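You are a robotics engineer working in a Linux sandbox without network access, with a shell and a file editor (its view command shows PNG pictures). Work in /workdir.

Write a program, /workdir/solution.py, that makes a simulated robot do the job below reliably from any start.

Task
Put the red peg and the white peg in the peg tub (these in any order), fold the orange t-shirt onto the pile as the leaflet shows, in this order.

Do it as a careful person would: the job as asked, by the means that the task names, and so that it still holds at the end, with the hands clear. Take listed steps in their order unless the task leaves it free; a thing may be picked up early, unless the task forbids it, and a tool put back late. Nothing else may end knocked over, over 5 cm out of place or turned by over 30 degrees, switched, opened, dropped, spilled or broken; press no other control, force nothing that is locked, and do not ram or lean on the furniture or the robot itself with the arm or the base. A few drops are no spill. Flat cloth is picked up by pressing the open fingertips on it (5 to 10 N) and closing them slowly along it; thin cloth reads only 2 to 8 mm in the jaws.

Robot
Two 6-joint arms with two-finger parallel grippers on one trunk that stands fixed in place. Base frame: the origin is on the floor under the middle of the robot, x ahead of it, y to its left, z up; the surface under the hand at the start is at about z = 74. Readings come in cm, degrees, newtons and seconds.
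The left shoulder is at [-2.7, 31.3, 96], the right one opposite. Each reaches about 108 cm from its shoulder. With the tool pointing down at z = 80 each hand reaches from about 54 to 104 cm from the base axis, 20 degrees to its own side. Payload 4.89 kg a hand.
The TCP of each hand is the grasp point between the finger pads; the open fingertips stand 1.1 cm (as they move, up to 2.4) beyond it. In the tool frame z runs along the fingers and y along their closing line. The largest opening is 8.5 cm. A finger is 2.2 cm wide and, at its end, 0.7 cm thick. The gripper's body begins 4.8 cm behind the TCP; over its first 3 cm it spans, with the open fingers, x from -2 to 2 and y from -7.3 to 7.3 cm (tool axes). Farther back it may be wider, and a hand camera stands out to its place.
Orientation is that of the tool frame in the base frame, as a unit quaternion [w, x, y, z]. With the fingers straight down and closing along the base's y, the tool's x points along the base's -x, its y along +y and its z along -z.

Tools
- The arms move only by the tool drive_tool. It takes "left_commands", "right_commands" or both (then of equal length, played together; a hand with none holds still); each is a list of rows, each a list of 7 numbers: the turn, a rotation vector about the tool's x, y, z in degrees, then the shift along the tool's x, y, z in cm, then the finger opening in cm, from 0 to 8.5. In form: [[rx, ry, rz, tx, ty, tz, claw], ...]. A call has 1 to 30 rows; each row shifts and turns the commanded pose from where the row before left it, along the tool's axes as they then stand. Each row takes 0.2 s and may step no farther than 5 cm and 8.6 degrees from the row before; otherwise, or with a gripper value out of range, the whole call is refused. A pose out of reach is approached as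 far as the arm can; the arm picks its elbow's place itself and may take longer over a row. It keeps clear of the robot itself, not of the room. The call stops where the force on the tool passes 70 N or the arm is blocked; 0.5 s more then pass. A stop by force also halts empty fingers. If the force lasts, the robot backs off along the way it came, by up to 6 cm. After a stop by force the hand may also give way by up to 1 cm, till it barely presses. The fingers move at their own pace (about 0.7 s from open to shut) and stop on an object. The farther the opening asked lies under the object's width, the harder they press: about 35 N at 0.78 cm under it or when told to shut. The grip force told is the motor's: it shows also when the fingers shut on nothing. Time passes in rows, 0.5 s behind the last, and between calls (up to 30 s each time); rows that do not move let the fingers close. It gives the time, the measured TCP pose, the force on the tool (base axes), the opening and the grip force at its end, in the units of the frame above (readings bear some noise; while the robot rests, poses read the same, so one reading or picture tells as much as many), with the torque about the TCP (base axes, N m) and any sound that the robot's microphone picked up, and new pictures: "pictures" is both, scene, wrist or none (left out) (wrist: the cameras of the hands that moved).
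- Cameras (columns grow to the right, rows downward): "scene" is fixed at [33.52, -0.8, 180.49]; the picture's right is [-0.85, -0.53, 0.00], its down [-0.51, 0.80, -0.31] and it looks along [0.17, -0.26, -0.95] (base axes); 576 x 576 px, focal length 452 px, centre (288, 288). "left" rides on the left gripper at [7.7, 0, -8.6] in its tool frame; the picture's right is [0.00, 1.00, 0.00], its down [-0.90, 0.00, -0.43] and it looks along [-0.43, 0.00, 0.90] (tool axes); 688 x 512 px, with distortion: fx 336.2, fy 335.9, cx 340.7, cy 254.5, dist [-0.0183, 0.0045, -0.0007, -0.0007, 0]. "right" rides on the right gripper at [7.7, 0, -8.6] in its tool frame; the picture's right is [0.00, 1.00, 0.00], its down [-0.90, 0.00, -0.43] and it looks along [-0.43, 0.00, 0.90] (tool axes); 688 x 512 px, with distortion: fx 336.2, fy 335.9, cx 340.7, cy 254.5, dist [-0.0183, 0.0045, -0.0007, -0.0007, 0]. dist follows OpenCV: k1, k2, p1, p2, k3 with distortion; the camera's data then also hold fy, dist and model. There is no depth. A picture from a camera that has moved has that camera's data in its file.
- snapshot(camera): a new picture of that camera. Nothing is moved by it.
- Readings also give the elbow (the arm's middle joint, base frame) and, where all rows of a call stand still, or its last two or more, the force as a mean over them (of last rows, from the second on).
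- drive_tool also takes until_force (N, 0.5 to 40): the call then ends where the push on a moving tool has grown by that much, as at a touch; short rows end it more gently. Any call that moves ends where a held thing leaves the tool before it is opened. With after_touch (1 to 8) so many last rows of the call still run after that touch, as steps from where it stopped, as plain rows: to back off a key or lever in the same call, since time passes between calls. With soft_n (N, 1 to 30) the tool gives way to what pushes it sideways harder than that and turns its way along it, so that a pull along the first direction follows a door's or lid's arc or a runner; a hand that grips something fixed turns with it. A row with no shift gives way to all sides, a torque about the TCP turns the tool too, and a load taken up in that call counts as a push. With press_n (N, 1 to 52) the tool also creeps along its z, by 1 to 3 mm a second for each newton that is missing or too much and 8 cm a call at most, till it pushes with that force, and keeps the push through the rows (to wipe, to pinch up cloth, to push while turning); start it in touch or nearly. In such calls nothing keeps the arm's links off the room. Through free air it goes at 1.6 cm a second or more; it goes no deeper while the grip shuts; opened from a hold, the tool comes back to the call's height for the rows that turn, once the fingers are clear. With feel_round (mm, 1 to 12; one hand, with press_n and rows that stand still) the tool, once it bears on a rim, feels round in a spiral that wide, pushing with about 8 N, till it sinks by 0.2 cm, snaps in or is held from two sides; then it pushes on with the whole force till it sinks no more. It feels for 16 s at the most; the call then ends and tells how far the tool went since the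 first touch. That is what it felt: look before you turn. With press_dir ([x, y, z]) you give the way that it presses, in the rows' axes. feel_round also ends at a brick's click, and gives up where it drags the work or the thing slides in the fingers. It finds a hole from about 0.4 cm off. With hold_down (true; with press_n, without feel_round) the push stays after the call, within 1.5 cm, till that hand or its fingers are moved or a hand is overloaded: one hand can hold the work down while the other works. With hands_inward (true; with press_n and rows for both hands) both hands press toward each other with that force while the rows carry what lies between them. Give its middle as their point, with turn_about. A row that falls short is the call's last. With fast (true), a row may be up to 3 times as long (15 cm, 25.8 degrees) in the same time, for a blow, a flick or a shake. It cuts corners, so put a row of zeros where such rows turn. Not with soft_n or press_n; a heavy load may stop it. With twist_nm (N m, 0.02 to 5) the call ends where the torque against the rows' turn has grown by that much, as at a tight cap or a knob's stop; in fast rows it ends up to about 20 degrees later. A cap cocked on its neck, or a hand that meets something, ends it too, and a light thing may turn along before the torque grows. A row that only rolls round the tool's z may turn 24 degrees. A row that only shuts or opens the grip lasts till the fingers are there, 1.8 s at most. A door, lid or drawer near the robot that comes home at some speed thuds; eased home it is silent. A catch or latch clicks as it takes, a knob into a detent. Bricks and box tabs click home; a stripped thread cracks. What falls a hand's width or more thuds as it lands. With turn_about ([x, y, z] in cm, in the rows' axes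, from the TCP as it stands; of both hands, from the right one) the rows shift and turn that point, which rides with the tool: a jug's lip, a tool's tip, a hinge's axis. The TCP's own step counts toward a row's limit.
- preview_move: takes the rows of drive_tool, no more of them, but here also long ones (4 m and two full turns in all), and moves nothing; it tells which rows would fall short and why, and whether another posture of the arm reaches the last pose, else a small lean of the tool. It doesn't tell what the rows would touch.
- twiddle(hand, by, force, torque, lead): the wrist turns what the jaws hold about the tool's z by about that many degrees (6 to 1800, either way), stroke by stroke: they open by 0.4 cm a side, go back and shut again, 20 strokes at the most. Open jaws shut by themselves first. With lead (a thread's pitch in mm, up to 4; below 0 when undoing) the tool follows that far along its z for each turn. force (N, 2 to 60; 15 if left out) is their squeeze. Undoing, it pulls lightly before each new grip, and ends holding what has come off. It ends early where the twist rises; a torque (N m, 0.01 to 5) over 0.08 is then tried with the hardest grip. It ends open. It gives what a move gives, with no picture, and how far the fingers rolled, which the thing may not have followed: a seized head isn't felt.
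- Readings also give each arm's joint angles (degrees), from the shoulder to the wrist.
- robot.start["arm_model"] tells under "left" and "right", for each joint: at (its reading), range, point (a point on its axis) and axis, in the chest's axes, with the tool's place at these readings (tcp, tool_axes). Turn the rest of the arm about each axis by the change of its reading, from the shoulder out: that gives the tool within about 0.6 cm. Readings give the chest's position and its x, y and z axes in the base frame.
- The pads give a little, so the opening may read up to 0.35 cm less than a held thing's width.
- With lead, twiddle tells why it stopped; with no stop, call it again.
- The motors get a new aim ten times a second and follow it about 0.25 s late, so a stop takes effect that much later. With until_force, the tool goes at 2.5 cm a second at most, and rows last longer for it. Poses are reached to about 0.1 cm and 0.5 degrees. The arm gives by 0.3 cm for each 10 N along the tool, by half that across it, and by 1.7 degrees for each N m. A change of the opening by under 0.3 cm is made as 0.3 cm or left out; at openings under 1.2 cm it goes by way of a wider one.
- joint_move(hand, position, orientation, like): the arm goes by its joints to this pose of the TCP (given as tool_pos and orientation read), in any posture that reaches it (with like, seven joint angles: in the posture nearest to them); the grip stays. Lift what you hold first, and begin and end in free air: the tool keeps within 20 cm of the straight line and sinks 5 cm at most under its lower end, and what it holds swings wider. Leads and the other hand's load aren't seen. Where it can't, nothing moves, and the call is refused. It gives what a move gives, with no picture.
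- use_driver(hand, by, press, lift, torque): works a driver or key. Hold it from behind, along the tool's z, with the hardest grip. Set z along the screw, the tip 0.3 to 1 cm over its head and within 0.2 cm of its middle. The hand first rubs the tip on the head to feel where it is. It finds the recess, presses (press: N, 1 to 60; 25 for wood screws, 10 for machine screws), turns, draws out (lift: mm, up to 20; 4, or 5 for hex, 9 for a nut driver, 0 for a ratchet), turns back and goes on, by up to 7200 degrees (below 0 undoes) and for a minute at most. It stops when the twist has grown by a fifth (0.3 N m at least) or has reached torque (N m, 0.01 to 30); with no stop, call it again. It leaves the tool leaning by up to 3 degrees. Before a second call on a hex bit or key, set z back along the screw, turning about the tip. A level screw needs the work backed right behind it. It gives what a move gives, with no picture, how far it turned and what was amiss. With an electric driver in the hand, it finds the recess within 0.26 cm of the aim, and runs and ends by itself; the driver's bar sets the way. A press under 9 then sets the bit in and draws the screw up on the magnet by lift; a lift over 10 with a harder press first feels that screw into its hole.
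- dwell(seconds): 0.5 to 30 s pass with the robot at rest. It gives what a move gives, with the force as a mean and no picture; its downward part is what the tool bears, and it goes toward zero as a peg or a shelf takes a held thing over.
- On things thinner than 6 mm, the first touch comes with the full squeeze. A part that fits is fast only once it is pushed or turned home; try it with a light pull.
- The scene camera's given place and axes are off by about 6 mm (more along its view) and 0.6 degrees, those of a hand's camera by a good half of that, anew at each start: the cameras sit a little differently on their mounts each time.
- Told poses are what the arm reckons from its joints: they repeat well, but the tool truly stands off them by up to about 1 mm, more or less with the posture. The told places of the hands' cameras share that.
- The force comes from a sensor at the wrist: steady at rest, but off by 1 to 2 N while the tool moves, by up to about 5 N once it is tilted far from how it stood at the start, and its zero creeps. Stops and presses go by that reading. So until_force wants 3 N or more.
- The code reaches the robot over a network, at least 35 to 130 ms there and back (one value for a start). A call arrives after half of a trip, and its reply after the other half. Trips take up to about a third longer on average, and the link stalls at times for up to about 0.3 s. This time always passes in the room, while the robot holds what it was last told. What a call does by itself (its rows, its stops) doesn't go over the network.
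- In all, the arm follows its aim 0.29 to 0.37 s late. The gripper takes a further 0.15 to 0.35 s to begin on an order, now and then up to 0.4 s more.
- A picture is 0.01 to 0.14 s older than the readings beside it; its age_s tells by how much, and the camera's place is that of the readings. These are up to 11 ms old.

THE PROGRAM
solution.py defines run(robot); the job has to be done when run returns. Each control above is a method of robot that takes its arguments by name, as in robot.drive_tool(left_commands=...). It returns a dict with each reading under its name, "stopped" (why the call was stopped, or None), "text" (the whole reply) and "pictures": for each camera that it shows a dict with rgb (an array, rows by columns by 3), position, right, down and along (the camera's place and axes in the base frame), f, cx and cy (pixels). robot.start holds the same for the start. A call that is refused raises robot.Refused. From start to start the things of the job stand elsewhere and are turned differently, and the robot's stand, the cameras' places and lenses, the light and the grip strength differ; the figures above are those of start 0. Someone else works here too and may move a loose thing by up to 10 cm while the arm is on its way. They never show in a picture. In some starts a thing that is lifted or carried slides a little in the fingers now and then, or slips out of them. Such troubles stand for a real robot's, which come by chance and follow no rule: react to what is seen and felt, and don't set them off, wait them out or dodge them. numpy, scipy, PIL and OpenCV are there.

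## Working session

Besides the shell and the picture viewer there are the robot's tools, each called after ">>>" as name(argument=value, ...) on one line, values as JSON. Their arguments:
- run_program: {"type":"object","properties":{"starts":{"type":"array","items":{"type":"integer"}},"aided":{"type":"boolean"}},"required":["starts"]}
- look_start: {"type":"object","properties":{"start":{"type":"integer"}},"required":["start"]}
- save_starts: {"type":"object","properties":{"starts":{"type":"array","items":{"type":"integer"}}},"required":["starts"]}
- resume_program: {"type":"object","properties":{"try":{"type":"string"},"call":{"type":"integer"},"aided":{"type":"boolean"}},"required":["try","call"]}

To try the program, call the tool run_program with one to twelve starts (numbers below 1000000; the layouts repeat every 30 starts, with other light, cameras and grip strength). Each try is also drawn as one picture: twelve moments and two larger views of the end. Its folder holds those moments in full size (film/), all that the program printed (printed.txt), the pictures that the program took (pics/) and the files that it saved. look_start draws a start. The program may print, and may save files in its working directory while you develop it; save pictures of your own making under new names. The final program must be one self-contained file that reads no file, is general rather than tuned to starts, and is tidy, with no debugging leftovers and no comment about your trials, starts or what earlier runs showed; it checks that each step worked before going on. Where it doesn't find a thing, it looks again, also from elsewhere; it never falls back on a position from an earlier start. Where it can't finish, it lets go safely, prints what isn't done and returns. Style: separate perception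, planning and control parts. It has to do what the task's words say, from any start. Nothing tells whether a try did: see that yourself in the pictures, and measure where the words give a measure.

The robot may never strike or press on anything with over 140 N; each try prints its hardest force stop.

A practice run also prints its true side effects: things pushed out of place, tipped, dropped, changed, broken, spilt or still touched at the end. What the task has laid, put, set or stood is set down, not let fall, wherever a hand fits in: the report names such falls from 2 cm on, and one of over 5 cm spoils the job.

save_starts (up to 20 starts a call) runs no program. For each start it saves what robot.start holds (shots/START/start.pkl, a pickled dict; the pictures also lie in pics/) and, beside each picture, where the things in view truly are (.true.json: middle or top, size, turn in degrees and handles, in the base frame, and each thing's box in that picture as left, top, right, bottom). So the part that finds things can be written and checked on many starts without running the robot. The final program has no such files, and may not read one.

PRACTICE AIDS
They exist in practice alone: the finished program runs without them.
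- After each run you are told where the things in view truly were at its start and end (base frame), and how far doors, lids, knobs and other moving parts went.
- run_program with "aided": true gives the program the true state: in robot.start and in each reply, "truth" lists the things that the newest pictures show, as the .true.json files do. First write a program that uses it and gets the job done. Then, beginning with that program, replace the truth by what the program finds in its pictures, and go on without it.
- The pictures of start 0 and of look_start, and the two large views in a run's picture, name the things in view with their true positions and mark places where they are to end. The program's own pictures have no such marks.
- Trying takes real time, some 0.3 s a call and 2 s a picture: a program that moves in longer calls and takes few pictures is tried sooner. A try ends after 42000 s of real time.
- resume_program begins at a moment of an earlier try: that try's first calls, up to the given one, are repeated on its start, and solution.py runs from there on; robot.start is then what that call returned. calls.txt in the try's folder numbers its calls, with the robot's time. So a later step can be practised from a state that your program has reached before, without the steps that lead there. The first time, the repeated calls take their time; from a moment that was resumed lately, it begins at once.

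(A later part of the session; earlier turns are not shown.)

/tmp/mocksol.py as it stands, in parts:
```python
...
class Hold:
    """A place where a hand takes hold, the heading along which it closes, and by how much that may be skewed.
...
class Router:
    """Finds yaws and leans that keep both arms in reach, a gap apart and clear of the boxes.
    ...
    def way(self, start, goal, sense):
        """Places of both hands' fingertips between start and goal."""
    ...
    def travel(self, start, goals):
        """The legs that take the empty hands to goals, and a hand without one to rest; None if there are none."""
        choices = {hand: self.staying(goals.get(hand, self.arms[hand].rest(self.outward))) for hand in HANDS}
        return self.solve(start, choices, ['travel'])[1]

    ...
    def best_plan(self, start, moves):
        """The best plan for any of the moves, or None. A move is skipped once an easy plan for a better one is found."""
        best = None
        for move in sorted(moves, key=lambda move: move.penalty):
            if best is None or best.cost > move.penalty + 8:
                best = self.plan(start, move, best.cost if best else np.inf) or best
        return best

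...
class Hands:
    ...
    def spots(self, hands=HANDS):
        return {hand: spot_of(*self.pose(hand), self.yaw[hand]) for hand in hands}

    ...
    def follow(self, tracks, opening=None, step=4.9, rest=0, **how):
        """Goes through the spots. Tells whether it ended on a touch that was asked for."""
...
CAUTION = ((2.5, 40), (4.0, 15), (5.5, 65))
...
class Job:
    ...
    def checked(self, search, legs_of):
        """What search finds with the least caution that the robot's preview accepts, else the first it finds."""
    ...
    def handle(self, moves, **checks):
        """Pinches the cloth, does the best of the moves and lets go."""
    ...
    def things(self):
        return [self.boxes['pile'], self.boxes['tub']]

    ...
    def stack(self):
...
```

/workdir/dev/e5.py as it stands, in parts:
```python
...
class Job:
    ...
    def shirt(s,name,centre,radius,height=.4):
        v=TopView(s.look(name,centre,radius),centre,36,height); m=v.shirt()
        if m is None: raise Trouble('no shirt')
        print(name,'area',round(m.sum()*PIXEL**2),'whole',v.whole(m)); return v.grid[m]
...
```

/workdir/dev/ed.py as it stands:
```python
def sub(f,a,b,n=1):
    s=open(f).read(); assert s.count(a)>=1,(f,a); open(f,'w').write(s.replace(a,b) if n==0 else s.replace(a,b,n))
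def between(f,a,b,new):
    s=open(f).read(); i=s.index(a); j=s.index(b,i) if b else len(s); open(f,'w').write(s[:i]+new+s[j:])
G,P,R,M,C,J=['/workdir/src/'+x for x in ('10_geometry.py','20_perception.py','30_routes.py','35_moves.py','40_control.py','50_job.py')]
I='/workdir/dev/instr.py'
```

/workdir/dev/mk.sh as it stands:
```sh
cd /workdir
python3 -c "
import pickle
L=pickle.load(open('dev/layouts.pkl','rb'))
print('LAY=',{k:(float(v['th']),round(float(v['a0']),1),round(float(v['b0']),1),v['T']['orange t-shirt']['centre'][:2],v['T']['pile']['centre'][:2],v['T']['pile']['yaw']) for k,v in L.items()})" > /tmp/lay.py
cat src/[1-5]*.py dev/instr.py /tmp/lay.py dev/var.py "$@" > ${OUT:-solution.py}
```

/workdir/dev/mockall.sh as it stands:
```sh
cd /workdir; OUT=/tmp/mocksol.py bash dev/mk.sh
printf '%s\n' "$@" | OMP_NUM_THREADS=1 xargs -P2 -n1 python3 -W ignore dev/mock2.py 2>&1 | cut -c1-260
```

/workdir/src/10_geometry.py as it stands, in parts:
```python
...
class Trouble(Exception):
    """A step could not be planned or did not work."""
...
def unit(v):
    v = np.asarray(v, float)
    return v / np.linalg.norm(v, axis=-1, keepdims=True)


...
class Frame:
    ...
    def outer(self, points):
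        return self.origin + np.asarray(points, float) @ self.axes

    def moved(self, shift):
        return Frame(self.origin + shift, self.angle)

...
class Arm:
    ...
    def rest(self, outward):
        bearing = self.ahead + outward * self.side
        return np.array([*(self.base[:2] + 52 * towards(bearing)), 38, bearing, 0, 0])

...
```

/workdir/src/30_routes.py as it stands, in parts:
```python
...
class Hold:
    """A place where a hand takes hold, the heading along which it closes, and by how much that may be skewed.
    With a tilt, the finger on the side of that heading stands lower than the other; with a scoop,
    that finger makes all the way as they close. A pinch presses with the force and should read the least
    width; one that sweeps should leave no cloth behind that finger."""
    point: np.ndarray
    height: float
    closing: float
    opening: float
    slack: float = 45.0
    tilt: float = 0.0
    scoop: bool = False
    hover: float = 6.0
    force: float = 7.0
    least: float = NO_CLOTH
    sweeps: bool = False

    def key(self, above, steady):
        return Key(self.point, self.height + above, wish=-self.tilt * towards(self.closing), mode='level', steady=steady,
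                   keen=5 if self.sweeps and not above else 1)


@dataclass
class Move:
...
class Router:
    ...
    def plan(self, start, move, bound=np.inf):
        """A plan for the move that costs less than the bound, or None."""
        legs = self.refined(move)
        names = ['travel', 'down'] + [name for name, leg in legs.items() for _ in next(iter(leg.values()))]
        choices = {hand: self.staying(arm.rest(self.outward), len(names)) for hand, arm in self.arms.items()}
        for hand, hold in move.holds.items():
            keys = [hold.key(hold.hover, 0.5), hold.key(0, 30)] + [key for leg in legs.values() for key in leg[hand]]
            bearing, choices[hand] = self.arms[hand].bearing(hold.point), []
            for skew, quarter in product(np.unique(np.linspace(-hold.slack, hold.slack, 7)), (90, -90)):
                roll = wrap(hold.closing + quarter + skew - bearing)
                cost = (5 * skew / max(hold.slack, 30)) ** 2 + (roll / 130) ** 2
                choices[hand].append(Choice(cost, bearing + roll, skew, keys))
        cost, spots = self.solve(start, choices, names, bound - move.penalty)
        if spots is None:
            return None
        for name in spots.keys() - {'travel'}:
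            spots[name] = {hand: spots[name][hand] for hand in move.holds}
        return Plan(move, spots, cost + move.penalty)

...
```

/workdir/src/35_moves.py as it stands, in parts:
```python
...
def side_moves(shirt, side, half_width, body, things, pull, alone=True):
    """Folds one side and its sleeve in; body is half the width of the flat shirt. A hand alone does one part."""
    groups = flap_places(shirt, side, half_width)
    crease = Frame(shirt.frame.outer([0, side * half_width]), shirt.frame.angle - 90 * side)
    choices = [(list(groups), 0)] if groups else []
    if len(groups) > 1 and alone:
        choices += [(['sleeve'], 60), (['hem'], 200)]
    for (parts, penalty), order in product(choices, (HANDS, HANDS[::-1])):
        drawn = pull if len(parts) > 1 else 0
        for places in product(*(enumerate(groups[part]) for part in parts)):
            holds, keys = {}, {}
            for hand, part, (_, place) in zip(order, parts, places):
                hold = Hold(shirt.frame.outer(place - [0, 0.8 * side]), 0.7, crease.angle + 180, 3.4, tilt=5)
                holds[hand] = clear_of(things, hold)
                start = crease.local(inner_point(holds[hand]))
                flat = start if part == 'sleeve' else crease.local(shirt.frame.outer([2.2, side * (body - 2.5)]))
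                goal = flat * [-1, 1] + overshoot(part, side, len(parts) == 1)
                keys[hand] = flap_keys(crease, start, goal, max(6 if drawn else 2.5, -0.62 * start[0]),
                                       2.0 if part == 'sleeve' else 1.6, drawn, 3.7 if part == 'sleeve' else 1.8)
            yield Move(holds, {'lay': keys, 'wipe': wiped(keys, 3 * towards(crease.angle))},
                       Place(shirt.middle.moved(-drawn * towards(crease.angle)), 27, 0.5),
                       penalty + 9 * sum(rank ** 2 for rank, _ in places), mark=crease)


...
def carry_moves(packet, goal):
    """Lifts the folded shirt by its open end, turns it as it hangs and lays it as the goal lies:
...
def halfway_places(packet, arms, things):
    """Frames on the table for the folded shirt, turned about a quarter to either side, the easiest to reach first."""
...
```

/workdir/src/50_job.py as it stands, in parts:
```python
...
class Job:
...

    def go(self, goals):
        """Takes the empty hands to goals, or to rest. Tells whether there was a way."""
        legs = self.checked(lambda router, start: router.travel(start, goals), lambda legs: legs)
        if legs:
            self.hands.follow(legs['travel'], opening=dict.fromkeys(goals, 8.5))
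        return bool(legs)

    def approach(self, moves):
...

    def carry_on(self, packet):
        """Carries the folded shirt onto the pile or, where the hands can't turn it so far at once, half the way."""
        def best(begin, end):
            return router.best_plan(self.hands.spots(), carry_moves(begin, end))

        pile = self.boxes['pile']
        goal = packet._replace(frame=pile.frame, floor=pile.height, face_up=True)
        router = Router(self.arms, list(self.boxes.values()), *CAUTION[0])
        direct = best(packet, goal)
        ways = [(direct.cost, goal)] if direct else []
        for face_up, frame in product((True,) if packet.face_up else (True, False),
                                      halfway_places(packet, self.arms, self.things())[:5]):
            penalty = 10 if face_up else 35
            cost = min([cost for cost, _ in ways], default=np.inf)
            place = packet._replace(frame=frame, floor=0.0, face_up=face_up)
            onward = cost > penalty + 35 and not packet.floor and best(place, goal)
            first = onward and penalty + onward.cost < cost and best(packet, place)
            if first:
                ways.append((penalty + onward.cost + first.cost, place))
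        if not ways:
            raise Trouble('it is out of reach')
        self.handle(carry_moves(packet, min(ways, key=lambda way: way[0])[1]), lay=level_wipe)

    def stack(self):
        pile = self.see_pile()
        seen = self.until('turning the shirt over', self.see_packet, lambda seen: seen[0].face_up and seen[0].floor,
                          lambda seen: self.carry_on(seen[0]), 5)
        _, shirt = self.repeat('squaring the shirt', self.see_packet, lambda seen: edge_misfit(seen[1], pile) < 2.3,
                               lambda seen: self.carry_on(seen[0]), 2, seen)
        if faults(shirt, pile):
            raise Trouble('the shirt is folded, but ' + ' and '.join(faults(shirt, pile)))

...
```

```bash
cd /workdir; sed -n 1,45p src/35_moves.py; cat src/40_control.py; cat dev/mock2.py | head -120; nproc
```

```text
# ---------------------------------------------------------------- planning: the moves of the job
# Each function yields the ways to do one step. A hold on cloth leaves the point under its inner finger
# between the fingertips, so that is the point which a fold takes to its mirror image.

PEG_CARRY = 7.5
SLEEVE_SPAN, HEM_SPAN = 40.3, 28.0
# The hands' way in a swing, from their farthest place, with heights: a short one, and one with a backswing.
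SHORT_SWING = [(-26, 46), (-13, 41), (0, 37), (0, 47), (0, 36), (0, 22), (-3, 10)]
LONG_SWING = [(0, 44), (-12, 41), (-24, 41), (-24, 48), (-12, 41), (0, 36), (0, 45), (0, 33), (0, 19), (-3, 9)]
LEAST_FLAP = 4.0
# Half the distance between the hands that carry the folded shirt, and how far inside its collar they hold it
# so as to have the hem too.
CARRY_SIDE, CARRY_INSET = 6.1, 6.6
PACKET_HEIGHT = 1.3
# The folded shirt: a frame in its middle that heads for its open end, the left and the right tip of its collar
# as seen from the middle of the fold, the height of what it lies on, and whether its print is up.
Packet = namedtuple('Packet', 'frame length tips floor face_up')


def finger_room(hold, points):
    """How near some points come to the open fingertips of a hold."""
    local = np.abs(Frame(hold.point, hold.closing).local(points))
    return float(np.max(np.abs(local - [hold.opening / 2 + 0.45, 0]) - [0.45, FINGER_HALF_WIDTH], axis=1).min())


def peg_moves(peg, floor, others, tub, slot):
    """Takes a peg, with the fingers clear of the other pegs, to one side of the tub (slot: 1 or -1) and lowers it."""
    outline = np.linspace(PEG_OUTLINE, np.roll(PEG_OUTLINE, 1, 0), 8).reshape(-1, 2)
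    place = tub.frame.outer([0, 1.5 * slot])
    for station, opening in product((0, 1, -1, 2), (4.2, 3.2)):
        hold = Hold(peg.outer([station, 0]), floor + 0.25, peg.angle + 90, opening, slack=0, hover=7)
        room = min([0.7] + [finger_room(hold, other.outer(outline)) for other in others])
        for hand, skew, tilt in product(HANDS, (0, 25, -25), (0, 14)):
            turn = wrap(tub.frame.angle + skew - peg.angle, 180)
            goal = place + station * towards(peg.angle + turn)
            keys = [Key(point, height, by, wish=(tilt, 0), mode='level', steady=steady) for point, height, by, steady in
                    ((hold.point, PEG_CARRY, 0, 25), (goal, PEG_CARRY, turn, 25), (goal, 1.2, turn, 30))]
            yield Move({hand: hold}, {'carry': {hand: keys[:2]}, 'lower': {hand: keys[2:]}},
                       Place(Frame(place, 0), 5, TUB_FLOOR),
                       (abs(skew) + tilt) / 4 + 4 * abs(station) + 5 * (4.2 - opening) + 50 * (0.7 - room))


def abreast(line, span, path, turn, **how):


# ---------------------------------------------------------------- control: the hands


class Hands:
    """Drives the arms through spots and takes pictures, in the work frame."""

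    def __init__(self, robot):
        self.robot = robot
        self.reading = robot.start
        self.frame = Frame(np.zeros(2), 0.0)
        self.yaw = dict.fromkeys(HANDS, 0.0)
        self.opening = {hand: min(8.5, robot.start[hand + '_width']) for hand in HANDS}

    def set_frame(self, frame):
        self.yaw = {hand: yaw + self.frame.angle - frame.angle for hand, yaw in self.yaw.items()}
        self.frame = frame

    def pose(self, hand):
        w, x, y, z = self.reading[hand + '_orientation']
        turn = Rotation.from_euler('z', -self.frame.angle, degrees=True) * Rotation.from_quat([x, y, z, w])
        return self.frame.place(self.reading[hand + '_tool_pos']), turn.as_matrix()

    def spots(self, hands=HANDS):
        return {hand: spot_of(*self.pose(hand), self.yaw[hand]) for hand in hands}

    def width(self, hand):
        return self.reading[hand + '_width']

    def steps(self, tracks, step, turn):
        """The tracks cut into steps that fit a row, the same number for each hand."""
        last, cut = self.spots(tracks), {hand: [] for hand in tracks}
        for goals in zip(*tracks.values()):
            for count in range(1, 200):
                lines = [np.linspace(last[hand], goal, count + 1) for hand, goal in zip(tracks, goals)]
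                if all(np.linalg.norm(np.diff(p, axis=0), axis=1).max() <= step
                       and Rotation.from_matrix(t[:-1].transpose(0, 2, 1) @ t[1:]).magnitude().max() <= np.radians(turn)
                       for p, t in map(tool_poses, lines)):
                    break
            for hand, line in zip(tracks, lines):
                cut[hand] += list(line[1:])
                last[hand] = line[-1]
        return cut

    def rows(self, hand, spots, opening):
        position, turn = self.pose(hand)
        rows = []
        for p, t in zip(*tool_poses(np.array(spots))):
            spin = Rotation.from_matrix(turn.T @ t).as_rotvec(degrees=True)
            rows.append([*map(float, spin), *map(float, turn.T @ (p - position)), float(opening)])
            position, turn = p, t
        return rows

    def can_follow(self, legs):
        """Whether the robot's own preview finds the legs in reach."""
        tracks = {hand: [spot] for hand, spot in self.spots().items()}
        for leg in legs.values():
            count = len(next(iter(leg.values())))
            for hand, track in tracks.items():
                track += list(leg[hand]) if hand in leg else track[-1:] * count
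        chosen = np.unique(np.linspace(len(tracks['left']) - 1, 1, 30).round().astype(int))
        rows = {hand + '_commands': self.rows(hand, np.array(track)[chosen], self.opening[hand])
                for hand, track in tracks.items()}
        try:
            text = self.robot.preview_move(**rows)['text']
        except self.robot.Refused:
            return True
        shortfalls = re.findall(r'short by ([\d.]+) cm and ([\d.]+) degrees', text)
        return all(float(cm) < 0.8 and float(degrees) < 4 for cm, degrees in shortfalls)

    def drive(self, rows, **how):
        try:
            self.reading = self.robot.drive_tool(**{hand + '_commands': rows[hand] for hand in rows}, **how)
        except self.robot.Refused as refusal:
            raise Trouble(f'a move was refused: {refusal}') from None
        for hand in rows:
            self.opening[hand] = rows[hand][-1][6]
        return self.reading['stopped']

    def follow(self, tracks, opening=None, step=4.9, rest=0, **how):
        """Goes through the spots. Tells whether it ended on a touch that was asked for."""
        cut = self.steps(tracks, *((14.9, 25.5) if how.get('fast') else (step, 8.5)))
        rows = {}
        for hand, spots in cut.items():
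            spots += spots[-1:] * rest
            rows[hand] = self.rows(hand, spots, (opening or {}).get(hand, self.opening[hand]))
        count = len(next(iter(rows.values())))
        for first in range(0, count, 30):
            stopped = self.drive({hand: rows[hand][first:first + 30] for hand in rows}, **how)
            for hand, spots in cut.items():
                near = spots[(first + min(count, first + 30)) // 2 if stopped else min(count, first + 30) - 1]
                self.yaw[hand] = spot_of(*self.pose(hand), near[3])[3]
            if stopped and 'until_force' in how and 'as much as was asked' in stopped:
                return True
            if stopped:
                raise Trouble(f'a move was stopped: {stopped}')
        for hand, spot in self.spots(cut).items():
            if np.linalg.norm((spot - cut[hand][-1])[:3]) > 2.0:
                raise Trouble(f'the {hand} hand fell short')
        return False

    def grip(self, openings):
        """Rows that only move the fingers; openings: hand: one opening for each row."""
        if self.drive({hand: [[0.0] * 6 + [float(w)] for w in openings[hand]] for hand in openings}):
            raise Trouble(f'the grip was stopped: {self.reading["stopped"]}')

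    def pinch(self, holds, harder):
        """Presses the open fingertips on the cloth and closes them slowly along it; the tool follows a little later.
        Fingers that the push has stalled are relieved of it."""
        widest = max(hold.opening for hold in holds.values())
        still, count = int(3 + 0.9 * widest), max(4, int(widest / 0.75))
        shut = np.clip((np.arange(still + count + 2) + 1 - still) / count, 0, 1)
        shares = np.diff(np.interp(np.arange(len(shut) + 1) - 1.75, np.arange(len(shut)), shut))
        rows = {}
        for hand, hold in holds.items():
            turn = self.pose(hand)[1]
            closing = towards(hold.closing + wrap(heading(turn[:, 1]) - hold.closing, 180))
            sink = np.sin(np.radians(hold.tilt)) + 0.06 * hold.sweeps
            way = -turn.T @ np.append(hold.scoop * closing, sink) * hold.opening / 2
            rows[hand] = [[0.0] * 3 + list(map(float, way * share)) + [float(hold.opening * (1 - part))]
                          for share, part in zip(shares, shut)]
        if self.drive(rows, press_n=max(hold.force for hold in holds.values()) + harder):
            raise Trouble(f'the pinch was stopped: {self.reading["stopped"]}')
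        if any(self.width(hand) > MOST_CLOTH - 0.5 for hand in holds):
            self.rise(holds, 0.6, rest=3)

    def rise(self, hands, height, rest=0):
        self.follow({hand: [spot + [0, 0, height, 0, 0, 0]] for hand, spot in self.spots(hands).items()}, rest=rest)

    def wipe(self, tracks, opening):
        """Frees the cloth, and opens the fingers on while they stroke it."""
        self.grip({hand: [2.5] * 2 for hand in tracks})
        self.follow(tracks, opening=dict.fromkeys(tracks, opening), step=1.5)

    def let_go(self, hands, opening, rise):
        self.grip({hand: [max(opening, self.opening[hand])] * 2 for hand in hands})
        self.rise(hands, rise)

    def retrace(self, legs):
        """Goes back to where the legs begin, from the spot of theirs that is nearest."""
        tracks = {hand: np.concatenate([leg[hand] for leg in legs]) for hand in legs[0]}
        off = sum(np.linalg.norm(tracks[hand][:, :3] - spot[:3], axis=1) for hand, spot in self.spots(tracks).items())
        self.follow({hand: track[max(0, off.argmin() - 1)::-1] for hand, track in tracks.items()}, step=3.5)

    def picture(self, camera):
        """A new picture, with its camera's place and axes in the work frame."""
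        picture = dict(self.robot.snapshot(camera=camera)['pictures'][camera])
        picture.update({axis: self.frame.direction(picture[axis]) for axis in ('right', 'down', 'along')},
                       position=self.frame.place(picture['position']), on_hand=camera in HANDS)
        return picture
"kinematic mock with drawn pictures"
import sys,pickle,json,numpy as np,os,cv2,time
sys.path.insert(0,'/workdir/dev')
from scipy.spatial.transform import Rotation as Rot
from ortho import project
import arm
LL=pickle.load(open('/workdir/dev/layouts.pkl','rb'))
HALF=[(0,15.75),(24.7,15.75),(24.3,19.7),(32.3,23.3),(38.2,13),(42,4.3),(40.7,0)]
STRIP=[(0,9.4),(39.5,9.4),(42,4.3),(40.7,0)]
def sym(h,g=None): return np.array(h+[(a,-b) for a,b in (g or h)[::-1]],float)
class Mock:
    class Refused(Exception): pass
    def __init__(s,i,M):
        s.start=pickle.load(open(f'/workdir/shots/{i}/start.pkl','rb')); s.l=l=LL[i%30]; T=l['T']; s.M=M; s.i=i; s.st=dict(s.start); Frame=M['Frame']
        s.F=Frame(l['u']*l['a0']+l['v']*l['b0'],l['th']); fr=lambda o,d=0:Frame(np.array(o['centre'][:2]),o['yaw']+d)
        s.pile=fr(T['pile'],90); s.tub=fr(T['peg tub']) if 'peg tub' in T else Frame(s.F.outer([42,-4]),l['th']-95)
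        s.pegs={c:[fr(T[c+' peg']) if c+' peg' in T else Frame(s.pile.outer([d,0]),s.pile.angle+80),5.5] for c,d in (('red',-3),('white',4))}
        A,B=[np.array(c[:2]) for c in T['orange t-shirt']['own_corners'][2:]]; d=(A-B)/20.5; n=np.array([-d[1],d[0]])
        s.shirt=np.array([A+2*d+n,A+2*d-n,(A+B)/2-9*n,B-2*d-n,B-2*d+n,(A+B)/2+9*n]); s.z=.8; s.sides=[HALF,HALF]
    def preview_move(s,**k): return dict(text='every row is in reach')
    def planned(s,p,job): s.job=job
    def done(s,p,H):
        M=s.M; tag=M['SHORT'].get(M['TAG'][0],M['TAG'][0]); R=p.move.result.frame; R=M['Frame'](R.outer([-{'s1':10*('spread' in p.legs),'s2':20,'s3':21,'s3t':21,'s4':11.2,'s5':11.2,'s6':11.2}.get(tag,0),0]),R.angle); out=lambda q:H.frame.outer(R.outer(q)); s.z=.5
        if tag=='peg':
            h,=p.move.holds; c=min(s.pegs,key=lambda c:np.linalg.norm(s.pegs[c][0].origin-H.frame.outer(p.move.holds[h].point)))
            s.pegs[c]=[M['Frame'](out([0,0]),s.tub.angle),1.7]; s.z=.8
        elif tag=='s1':
            if 'spread' in p.legs: s.shirt=out(sym([(1.5,15.5),(0,14.5),(1,0)][::-1]+[(11,16),(16,22),(18,20),(17,0)]))
            else: s.shirt=s.shirt-s.shirt.mean(0)+out([0,0])
        elif tag=='s2': s.shirt=out(sym(HALF))
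        elif tag=='s3':
            P=[R.local(k.point) for k in p.move.holds.values()]; side=int(s.sides[1] is not HALF and not getattr(s,'part',0)==-1)
            k=0 if side else 1
            if len(P)==1 and not getattr(s,'part',0):
                s.sides[k]=[(0,9.4),(10,9.4),(22,15),(24.3,17.7),(32.3,21.3),(38.2,13),(42,4.3),(40.7,0)] if P[0][0]<8 else [(0,5),(1.5,15.2),(6,15),(24,9.6),(39.5,9.4),(42,4.3),(40.7,0)]; s.part=-1 if k else 1
            else: s.sides[k]=STRIP if len(P)==2 else [(0,9.4),(16,11.4),(30,9.4),(39.5,9.4),(42,4.3),(40.7,0)]; s.part=0
            s.shirt=out(sym(*s.sides))
        elif tag=='s3t': s.sides=[x if x is HALF else STRIP for x in s.sides]; s.shirt=out(sym(*s.sides))
        elif tag=='s4': s.shirt=out(sym([(0,9.6),(20,9.6),(22.5,4.3),(21.2,0)])); s.z=1.3
        elif tag in('s5','s6'):
            d=np.array(eval(os.environ.get('OFF','0,0')))*(tag=='s5'); s.shirt=out(d+sym([(0,9.6),(20,9.6),(22.5,4.3),(21.2,0)])); s.z=p.move.result.height
            if s.z>4 or M['V'].get('early',True): s.cat=out(d+sym([(0,3),(9,4)]))
    def drive_tool(s,**k):
        s.st=dict(s.st); n=0; M=s.M; tr={}
        for h in ('left','right'):
            q=s.st[h+'_orientation']; p=np.array(s.st[h+'_tool_pos']);R=Rot.from_quat([*q[1:],q[0]]).as_matrix(); m=3 if k.get('fast') else 1
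            rows=k.get(h+'_commands') or [[0]*6+[s.st[h+'_width']]]*len(k.get('left_commands') or k['right_commands']); n=len(rows); assert 1<=n<=30; tr[h]=[]
            for r in rows:
                assert np.linalg.norm(r[:3])<=8.6*m and np.linalg.norm(r[3:6])<=5*m and 0<=r[6]<=8.5,r
                p=p+R@r[3:6];R=R@Rot.from_rotvec(r[:3],degrees=True).as_matrix(); tr[h].append((p,R))
            q=Rot.from_matrix(R).as_quat(); s.st[h+'_tool_pos']=p.round(2).tolist(); s.st[h+'_orientation']=[q[3],*q[:3]]; s.st[h+'_width']=1.8 if r[6]==.8 else max(.4,r[6])
        for a,b in zip(tr['left'],tr['right']):
            A,B=arm.chain('left',*a),arm.chain('right',*b); g=arm.gap(A,B) if np.linalg.norm(a[0]-b[0])<45 else (99,)
            if g[0]<.8 or max(A['D'],B['D'])>81.2 or min(A['D'],B['D'])<19 or max(abs(A['roll']),abs(B['roll']))>172: print('  layout',s.i,M['TAG'][0],'t',round(s.st['time'],1),'gap',np.round(g,1),[(round(c['D'],1),round(c['roll'])) for c in (A,B)]); break
        s.st['time']+=n*.2+.6; s.st['stopped']=None; s.st['text']=''
        return s.st
    def snapshot(s,camera):
        p=dict(s.start['pictures'][camera]); M=s.M
        if camera!='scene':
            q=s.st[camera+'_orientation']; R=Rot.from_quat([*q[1:],q[0]]).as_matrix()
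            p.update(position=np.array(s.st[camera+'_tool_pos'])+R@[7.7,0,-8.6],right=R[:,1],down=R@[-.9026,0,-.4306],along=R@[-.4306,0,.9026])
        im=np.full_like(p['rgb'],(170,170,170)); q={k:v for k,v in p.items() if k!='dist'}
        def draw(poly,z,col):
            P=np.column_stack([poly,[74+z]*len(poly)]); P=np.concatenate([np.linspace(a,b,30) for a,b in zip(P,np.roll(P,-1,0))])
            P=P[(P-p['position'])@np.array(p['along'])>3]
            if len(P): cv2.fillPoly(im,[np.int32(project(q,P)*8)],col,cv2.LINE_AA,3)
        box=lambda a,b:np.array([[a,b],[a,-b],[-a,-b],[-a,b]])
        draw(s.F.outer(box(42,65)+[42,20]),0,(160,190,160)); draw(s.pile.outer(box(10.65,8.9)),4.2,(50,90,170)); draw(s.tub.outer(box(7,5.5)),5,(220,190,40))
        draw(s.shirt,s.z,(220,120,50))
        if hasattr(s,'cat'): draw(s.cat,s.z,(230,225,220))
        for c,(f,z) in s.pegs.items(): draw(f.outer(M['PEG_OUTLINE']),z,(200,40,40) if c=='red' else (240,240,235))
        p['rgb']=im
        if os.environ.get('PICS'): cv2.imwrite(f"m{M['NPIC'][0]+1:03d}.png",im[...,::-1])
        return dict(s.st,pictures={camera:p})
for i in sys.argv[1:]:
    os.makedirs(f'/tmp/mock/{i}',exist_ok=True); os.chdir(f'/tmp/mock/{i}'); t=time.time()
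    M={'__name__':'__main__'}; exec(compile(open('/tmp/mocksol.py').read(),'/tmp/mocksol.py','exec'),M); M['V'].update(eval(os.environ.get('V','{}')))
    m=Mock(int(i),M); M['MOCK'].append(m); M['run'](m); log=open('log.txt').read().splitlines()
    plans=' '.join(w[1]+':'+(w[4]+('/'+w[6] if float(w[6]) else '') if w[3]=='cost' else 'NONE')+(f'({w[-1]})' if float(w[-1][:-1])>8 else '') for w in (l.split() for l in log if l.startswith('   plan')))
    print(i,'t',round(m.st['time']),'cpu',round(time.time()-t),plans,*['\n     '+l for l in log if not l.startswith((' ','AIM','MEAS','PILE','PEG','LAYOUT','END'))],*(['\n'+l for l in log[-8:]] if any('Traceback' in l for l in log) else []),flush=True)
2
```

```bash
cd /workdir; cat > /tmp/e.py <<'EOF'
from ed import *
sub(R,'''    """A place where a hand takes hold, the heading along which it closes, and by how much that may be skewed.
    With a tilt, the finger on the side of that heading stands lower than the other; with a scoop,
    that finger makes all the way as they close. A pinch presses with the force and should read the least
    width; one that sweeps should leave no cloth behind that finger."""''',
'''    """A place where a hand takes hold, the heading along which it closes, and by how much that may be skewed:
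    to either side, or mainly to the one that it favours. With a tilt, the finger on the side of that heading stands
    lower than the other; with a scoop, that finger makes all the way as they close. A pinch presses with the force
    and should read the least width; one that sweeps should leave no cloth behind that finger."""''')
sub(R,'''    sweeps: bool = False

''','''    sweeps: bool = False
    favours: int = 0

    def skews(self):
        skews = np.unique(np.linspace(-self.slack, self.slack, 7))
        return skews[skews * self.favours > -20]

''')
sub(R,"product(np.unique(np.linspace(-hold.slack, hold.slack, 7)), (90, -90))","product(hold.skews(), (90, -90))")
sub(M,'''                hold = Hold(shirt.frame.outer(place - [0, 0.8 * side]), 0.7, crease.angle + 180, 3.4, tilt=5)
''','''                hold = Hold(shirt.frame.outer(place - [0, 0.8 * side]), 0.7, crease.angle + 180, 3.4, tilt=5,
                            favours=-side if part == 'hem' and len(parts) > 1 else 0)
''')
sub(J,'''    def go(self, goals):
        """Takes the empty hands to goals, or to rest. Tells whether there was a way."""
        legs = self.checked(lambda router, start: router.travel(start, goals), lambda legs: legs)
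        if legs:
            self.hands.follow(legs['travel'], opening=dict.fromkeys(goals, 8.5))
        return bool(legs)
''','''    def travel(self, goals):
        """Takes the empty hands to goals, or to rest. Tells whether there was a way."""
        legs = self.checked(lambda router, start: router.travel(start, goals), lambda legs: legs)
        if legs:
            self.hands.follow(legs['travel'], opening=dict.fromkeys(goals, 8.5))
        return bool(legs)

    def go(self, goals):
        """The same; hands that are held up go to rest and set out again from there."""
        try:
            return self.travel(goals)
        except Trouble:
            return self.travel({}) and self.travel(goals)
''')
between(J,"    def carry_on(self, packet):","    def stack(self):",'''    def next_stop(self, packet, goal):
        """Where to lay the packet next: at the goal or, if the hands can't turn it so far at once, half the way there.
        None if the goal is out of reach."""
        def best(begin, end):
            return router.best_plan(self.hands.spots(), carry_moves(begin, end))

        router = Router(self.arms, list(self.boxes.values()), *CAUTION[0])
        direct = best(packet, goal)
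        ways = [(direct.cost, goal)] if direct else []
        for face_up, frame in product((True,) if packet.face_up else (True, False),
                                      halfway_places(packet, self.arms, self.things())[:5]):
            penalty = 10 if face_up else 35
            cost = min([cost for cost, _ in ways], default=np.inf)
            place = packet._replace(frame=frame, floor=0.0, face_up=face_up)
            onward = cost > penalty + 35 and not packet.floor and best(place, goal)
            first = onward and penalty + onward.cost < cost and best(packet, place)
            if first:
                ways.append((penalty + onward.cost + first.cost, place))
        return min(ways, key=lambda way: way[0])[1] if ways else None

    def carry_on(self, packet):
        """Carries the folded shirt on toward the middle of the pile or, at the end of the arms' reach, a little short of it."""
        pile = self.boxes['pile']
        shoulders = np.array([arm.base[:2] for arm in self.arms.values()]) - pile.frame.origin
        nearer = unit(max(shoulders, key=np.linalg.norm))
        for short in (0, 1.0, 1.6):
            stop = self.next_stop(packet, packet._replace(frame=pile.frame.moved(short * nearer), floor=pile.height,
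                                                          face_up=True))
            if stop:
                return self.handle(carry_moves(packet, stop), lay=level_wipe)
        raise Trouble('it is out of reach')

''')
EOF
dev/py /tmp/e.py; diff -r old/src_019 src | head -150; grep -n "def moved" -A4 src/10_geometry.py; grep -n "carry_on\|\.go\b\|'go'" dev/*.py | grep -v "^dev/a" | head -20
```

```text
diff -r old/src_019/30_routes.py src/30_routes.py
39,42c39,42
<     """A place where a hand takes hold, the heading along which it closes, and by how much that may be skewed.
<     With a tilt, the finger on the side of that heading stands lower than the other; with a scoop,
<     that finger makes all the way as they close. A pinch presses with the force and should read the least
<     width; one that sweeps should leave no cloth behind that finger."""
---
>     """A place where a hand takes hold, the heading along which it closes, and by how much that may be skewed:
>     to either side, or mainly to the one that it favours. With a tilt, the finger on the side of that heading stands
>     lower than the other; with a scoop, that finger makes all the way as they close. A pinch presses with the force
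>     and should read the least width; one that sweeps should leave no cloth behind that finger."""
53a54,58
>     favours: int = 0
> 
>     def skews(self):
>         skews = np.unique(np.linspace(-self.slack, self.slack, 7))
>         return skews[skews * self.favours > -20]
237c242
<             for skew, quarter in product(np.unique(np.linspace(-hold.slack, hold.slack, 7)), (90, -90)):
---
>             for skew, quarter in product(hold.skews(), (90, -90)):
diff -r old/src_019/35_moves.py src/35_moves.py
172c172,173
<                 hold = Hold(shirt.frame.outer(place - [0, 0.8 * side]), 0.7, crease.angle + 180, 3.4, tilt=5)
---
>                 hold = Hold(shirt.frame.outer(place - [0, 0.8 * side]), 0.7, crease.angle + 180, 3.4, tilt=5,
>                             favours=-side if part == 'hem' and len(parts) > 1 else 0)
diff -r old/src_019/50_job.py src/50_job.py
34c34
<     def go(self, goals):
---
>     def travel(self, goals):
40a41,47
>     def go(self, goals):
>         """The same; hands that are held up go to rest and set out again from there."""
>         try:
>             return self.travel(goals)
>         except Trouble:
>             return self.travel({}) and self.travel(goals)
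> 
359,360c366,368
<     def carry_on(self, packet):
<         """Carries the folded shirt onto the pile or, where the hands can't turn it so far at once, half the way."""
---
>     def next_stop(self, packet, goal):
>         """Where to lay the packet next: at the goal or, if the hands can't turn it so far at once, half the way there.
>         None if the goal is out of reach."""
364,365d371
<         pile = self.boxes['pile']
<         goal = packet._replace(frame=pile.frame, floor=pile.height, face_up=True)
378,380c384,396
<         if not ways:
<             raise Trouble('it is out of reach')
<         self.handle(carry_moves(packet, min(ways, key=lambda way: way[0])[1]), lay=level_wipe)
---
>         return min(ways, key=lambda way: way[0])[1] if ways else None
> 
>     def carry_on(self, packet):
>         """Carries the folded shirt on toward the middle of the pile or, at the end of the arms' reach, a little short of it."""
>         pile = self.boxes['pile']
>         shoulders = np.array([arm.base[:2] for arm in self.arms.values()]) - pile.frame.origin
>         nearer = unit(max(shoulders, key=np.linalg.norm))
>         for short in (0, 1.0, 1.6):
>             stop = self.next_stop(packet, packet._replace(frame=pile.frame.moved(short * nearer), floor=pile.height,
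>                                                           face_up=True))
>             if stop:
>                 return self.handle(carry_moves(packet, stop), lay=level_wipe)
>         raise Trouble('it is out of reach')
61:    def moved(self, shift):
62-        return Frame(self.origin + shift, self.angle)
63-
64-    def direction(self, v):
65-        """A direction of the robot's base frame in this frame."""
dev/base.py:101:        return s.go(**kw)
dev/base.py:105:        s.go(**{h:[(None,None,w)]*2+[(None,None,c) for c in closing] for h in pts},hold=1,press_n=n,label='pinch',pictures='wrist')
dev/e1.py:5:    r=b.go(left=([52,1,100],down(0,-20)),right=([45,-55,110],down(0)),pictures='both',label='look'); print(r['text'])
dev/e1.py:6:    b.go(left=([44.2,0.8,90],down(0)),label='over')
dev/e1.py:7:    r=b.go(left=([44.2,0.8,73],down(0)),step=1,until_force=5,label='touch',pictures='wrist'); print(r['text'])
dev/e1.py:8:    r=b.go(left=(None,None,0),hold=5,label='shut',pictures='wrist'); print(r['text'])
dev/e1.py:9:    b.go(left=([55,15,130],down(0)),label='lift',pictures='scene')
dev/e1.py:10:    b.go(right=([50,-25,105],down(80,70)),label='side',pictures='wrist')
dev/e1.py:13:        b.go(left=(None,down(-45*(k+1))),label='turn')
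dev/e2.py:13:        b.go(left=([*(GA+[0,5]),100],RA,4),right=([*(GB-[0,8]),100],RB,4),step=5,label='over')
dev/e2.py:14:        b.go(left=[([*GA,84],),([*GA,77.2],)],right=[([*(GB-[0,2]),84],),([*GB,77.2],)],label='down',pictures='wrist')
dev/e2.py:15:        r=b.go(left=[(None,None,4)]*2+[(None,None,w) for w in (3,2,1,0)],right=[(None,None,4)]*2+[(None,None,w) for w in (3,2,1,0)],hold=2,press_n=7,label='pinch',pictures='wrist'); print(r['text'][-400:])
dev/e2.py:17:        b.go(left=[([*(GA+[0,2]),90],),([x,y+19,122],down(-90))],right=[([*(GB-[0,2]),90],),([x,y-19,122],down(90))],step=5,label='lift',pictures='both'); b.snap('scene')
dev/e2.py:18:        b.go(left=([x,y+30,122],),right=([x,y-30,122],),step=.5,until_force=3,label='spread',pictures='both'); b.snap('scene')
dev/e2.py:22:            b.go(**W([(x,130),(x,120),(x,130),(x,120),(x,125)]),step=14,fast=True,label='shake',pictures='both'); b.snap('scene')
dev/e2.py:23:            b.go(**W([(74,120),(72,108),(42,80),(38,78)]),step=4,label='lay',pictures='both')
dev/e2.py:25:            b.go(**W([(40,122)]),step=5,label='back')
dev/e2.py:26:            b.go(**W([(54,124),(68,122),(68,108),(62,95),(54,84),(46,80),(40,78)]),step=14.9,fast=True,label='fling',pictures='both')
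dev/e2.py:28:        b.go(left=[(None,None,3),(None,None,3),([40,yl+5,95],),([40,yl+25,110],)],right=[(None,None,3),(None,None,3),([40,yr-5,95],),([40,yr-25,110],)],step=5,label='release'); b.snap('scene','flat')
dev/e2.py:31:        b.go(left=([*G,100],RA,4),right=([50,-35,105],down(90,70),8.5),step=5,label='over')
```

```bash
cd /workdir; time bash dev/mockall.sh 1 20 7 23 29 9
```

```text
  layout 1 turning the shirt over t 223.2 gap [-1.  4.  1.] [(np.float64(72.9), 90), (np.float64(72.0), 29)]
1 t 234 cpu 156 peg:0.1 peg:0.1 s1:18.7 s2:81.7 s2:NONE s3:8.3 s3:76.3/60 s3:1.9 s4:6.4 s5:52.9(15.3s) s5:111.4(32.6s) s5:68.4/30(12.4s) s5:140.0/30(19.2s) s5:131.0(21.5s) s5:53.1 s5:52.9(15.8s) 
     NECK [2.9, 25.7] -0.3 turn -0.3 
     NECK [2.8, 12.1] -0.7 turn -0.2 
     STRIP nan 
     STRIP nan
  layout 7 turning the shirt over t 211.2 gap [-0.7  4.   1. ] [(np.float64(78.4), 93), (np.float64(70.1), 35)]
7 t 223 cpu 159 peg:0.1 peg:0.2 s1:13.4 s2:76.5/5 s2:NONE s3:5.9 s3:76.3/9 s4:6.2 s5:47.2(19.1s) s5:66.7(16.6s) s5:76.9(14.4s) s5:92.4(18.5s) s5:142.2(22.9s) s5:89.6(17.0s) s5:47.2(20.4s) 
     NECK [2.2, 24.8] -0.4 turn -0.2 
     NECK [2.2, 11.2] -0.7 turn -0.2 
     STRIP nan 
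     STRIP nan
20 t 249 cpu 344 peg:0.3 peg:0.2 s1:3.5 s2:15.4 s2:5.2 s3:4.9 s3:5.5 s4:20.0 s5:NONE(11.0s) s5:NONE s5:NONE s5:NONE s5:NONE s5:NONE s5:NONE s5:NONE s5:NONE s5:NONE s5:NONE s5:NONE(57.8s) s5:77.4(10.1s) s5:12.1 s5:78.7 s5:26.5 s5:75.0(8.3s) s5:16.7 s5:84.6(8.7s
     NECK [4.4, 33.4] -0.4 turn -0.4 
     NECK [4.3, 33.6] -1.0 turn -0.1 
     STRIP nan 
     STRIP nan
  layout 23 folding a side in t 138.6 gap [0.7 3.  4. ] [(np.float64(77.8), -37), (np.float64(77.4), 63)]
23 t 231 cpu 50 peg:0.1 peg:1.7 s1:11.9 s2:56.0 s2:NONE s3:5.1 s3:51.4 s4:6.4 s5:39.4(8.2s) s5:39.4(8.2s) 
     NECK [4.1, 28.4] -0.5 turn -0.3 
     NECK [4.0, 14.8] -1.1 turn -0.3 
     STRIP nan 
     STRIP nan
  layout 29 turning the shirt over t 212.8 gap [0.4 4.  1. ] [(np.float64(75.2), 97), (np.float64(67.2), 36)]
29 t 225 cpu 145 peg:0.1 peg:0.2 s1:8.1 s2:55.8 s2:NONE s3:5.0 s3:57.4/9 s4:6.3 s5:47.0(20.5s) s5:58.9(18.9s) s5:49.5/15(9.6s) s5:107.4/30(24.2s) s5:64.3(13.9s) s5:48.4 s5:47.0(19.9s) 
     NECK [3.2, 25.5] -0.5 turn -0.5 
     NECK [3.2, 11.9] -1.0 turn -0.4 
     STRIP nan 
     STRIP nan
  layout 9 turning the shirt over t 230.8 gap [-1.5  4.   1. ] [(np.float64(73.9), 89), (np.float64(73.0), 29)]
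9 t 242 cpu 166 peg:0.1 peg:7.4 s1:21.1 s2:82.6/5 s2:NONE s3:8.1 s3:78.7/60 s3:1.9 s4:6.4 s5:53.6(15.7s) s5:116.4(31.4s) s5:133.3(23.2s) s5:90.1/50(14.6s) s5:162.5/30(16.4s) s5:103.4(14.2s) s5:53.6(17.1s) 
     NECK [2.7, 24.7] -0.3 turn -0.3 
     NECK [2.6, 11.0] -0.6 turn -0.2 
     STRIP nan 
     STRIP nan
real	8m53.541s
user	16m24.025s
sys	0m2.681s
```

```bash
cd /workdir; ls runs/019 runs/018 runs/017 runs/016 | head -70; for d in runs/01[2-9]/*/; do n=$(basename $d | tr -dc 0-9); l=$((10#$n % 30)); case $l in 1|9|7|29|23|2|3|11|18|25) echo "$d L$l: $(grep -h 'plan s3' $d/log.txt 2>/dev/null | cut -c1-70 | tr '\n' '|')";; esac; done; grep -h "plan s3" /tmp/mock/1/log.txt /tmp/mock/9/log.txt /tmp/mock/7/log.txt; tail -5 /tmp/mock/20/log.txt
```

```text
ls: cannot access 'runs/019': No such file or directory
ls: cannot access 'runs/018': No such file or directory
ls: cannot access 'runs/017': No such file or directory
ls: cannot access 'runs/016': No such file or directory
bash: 10#: invalid integer constant (error token is "10#")
```

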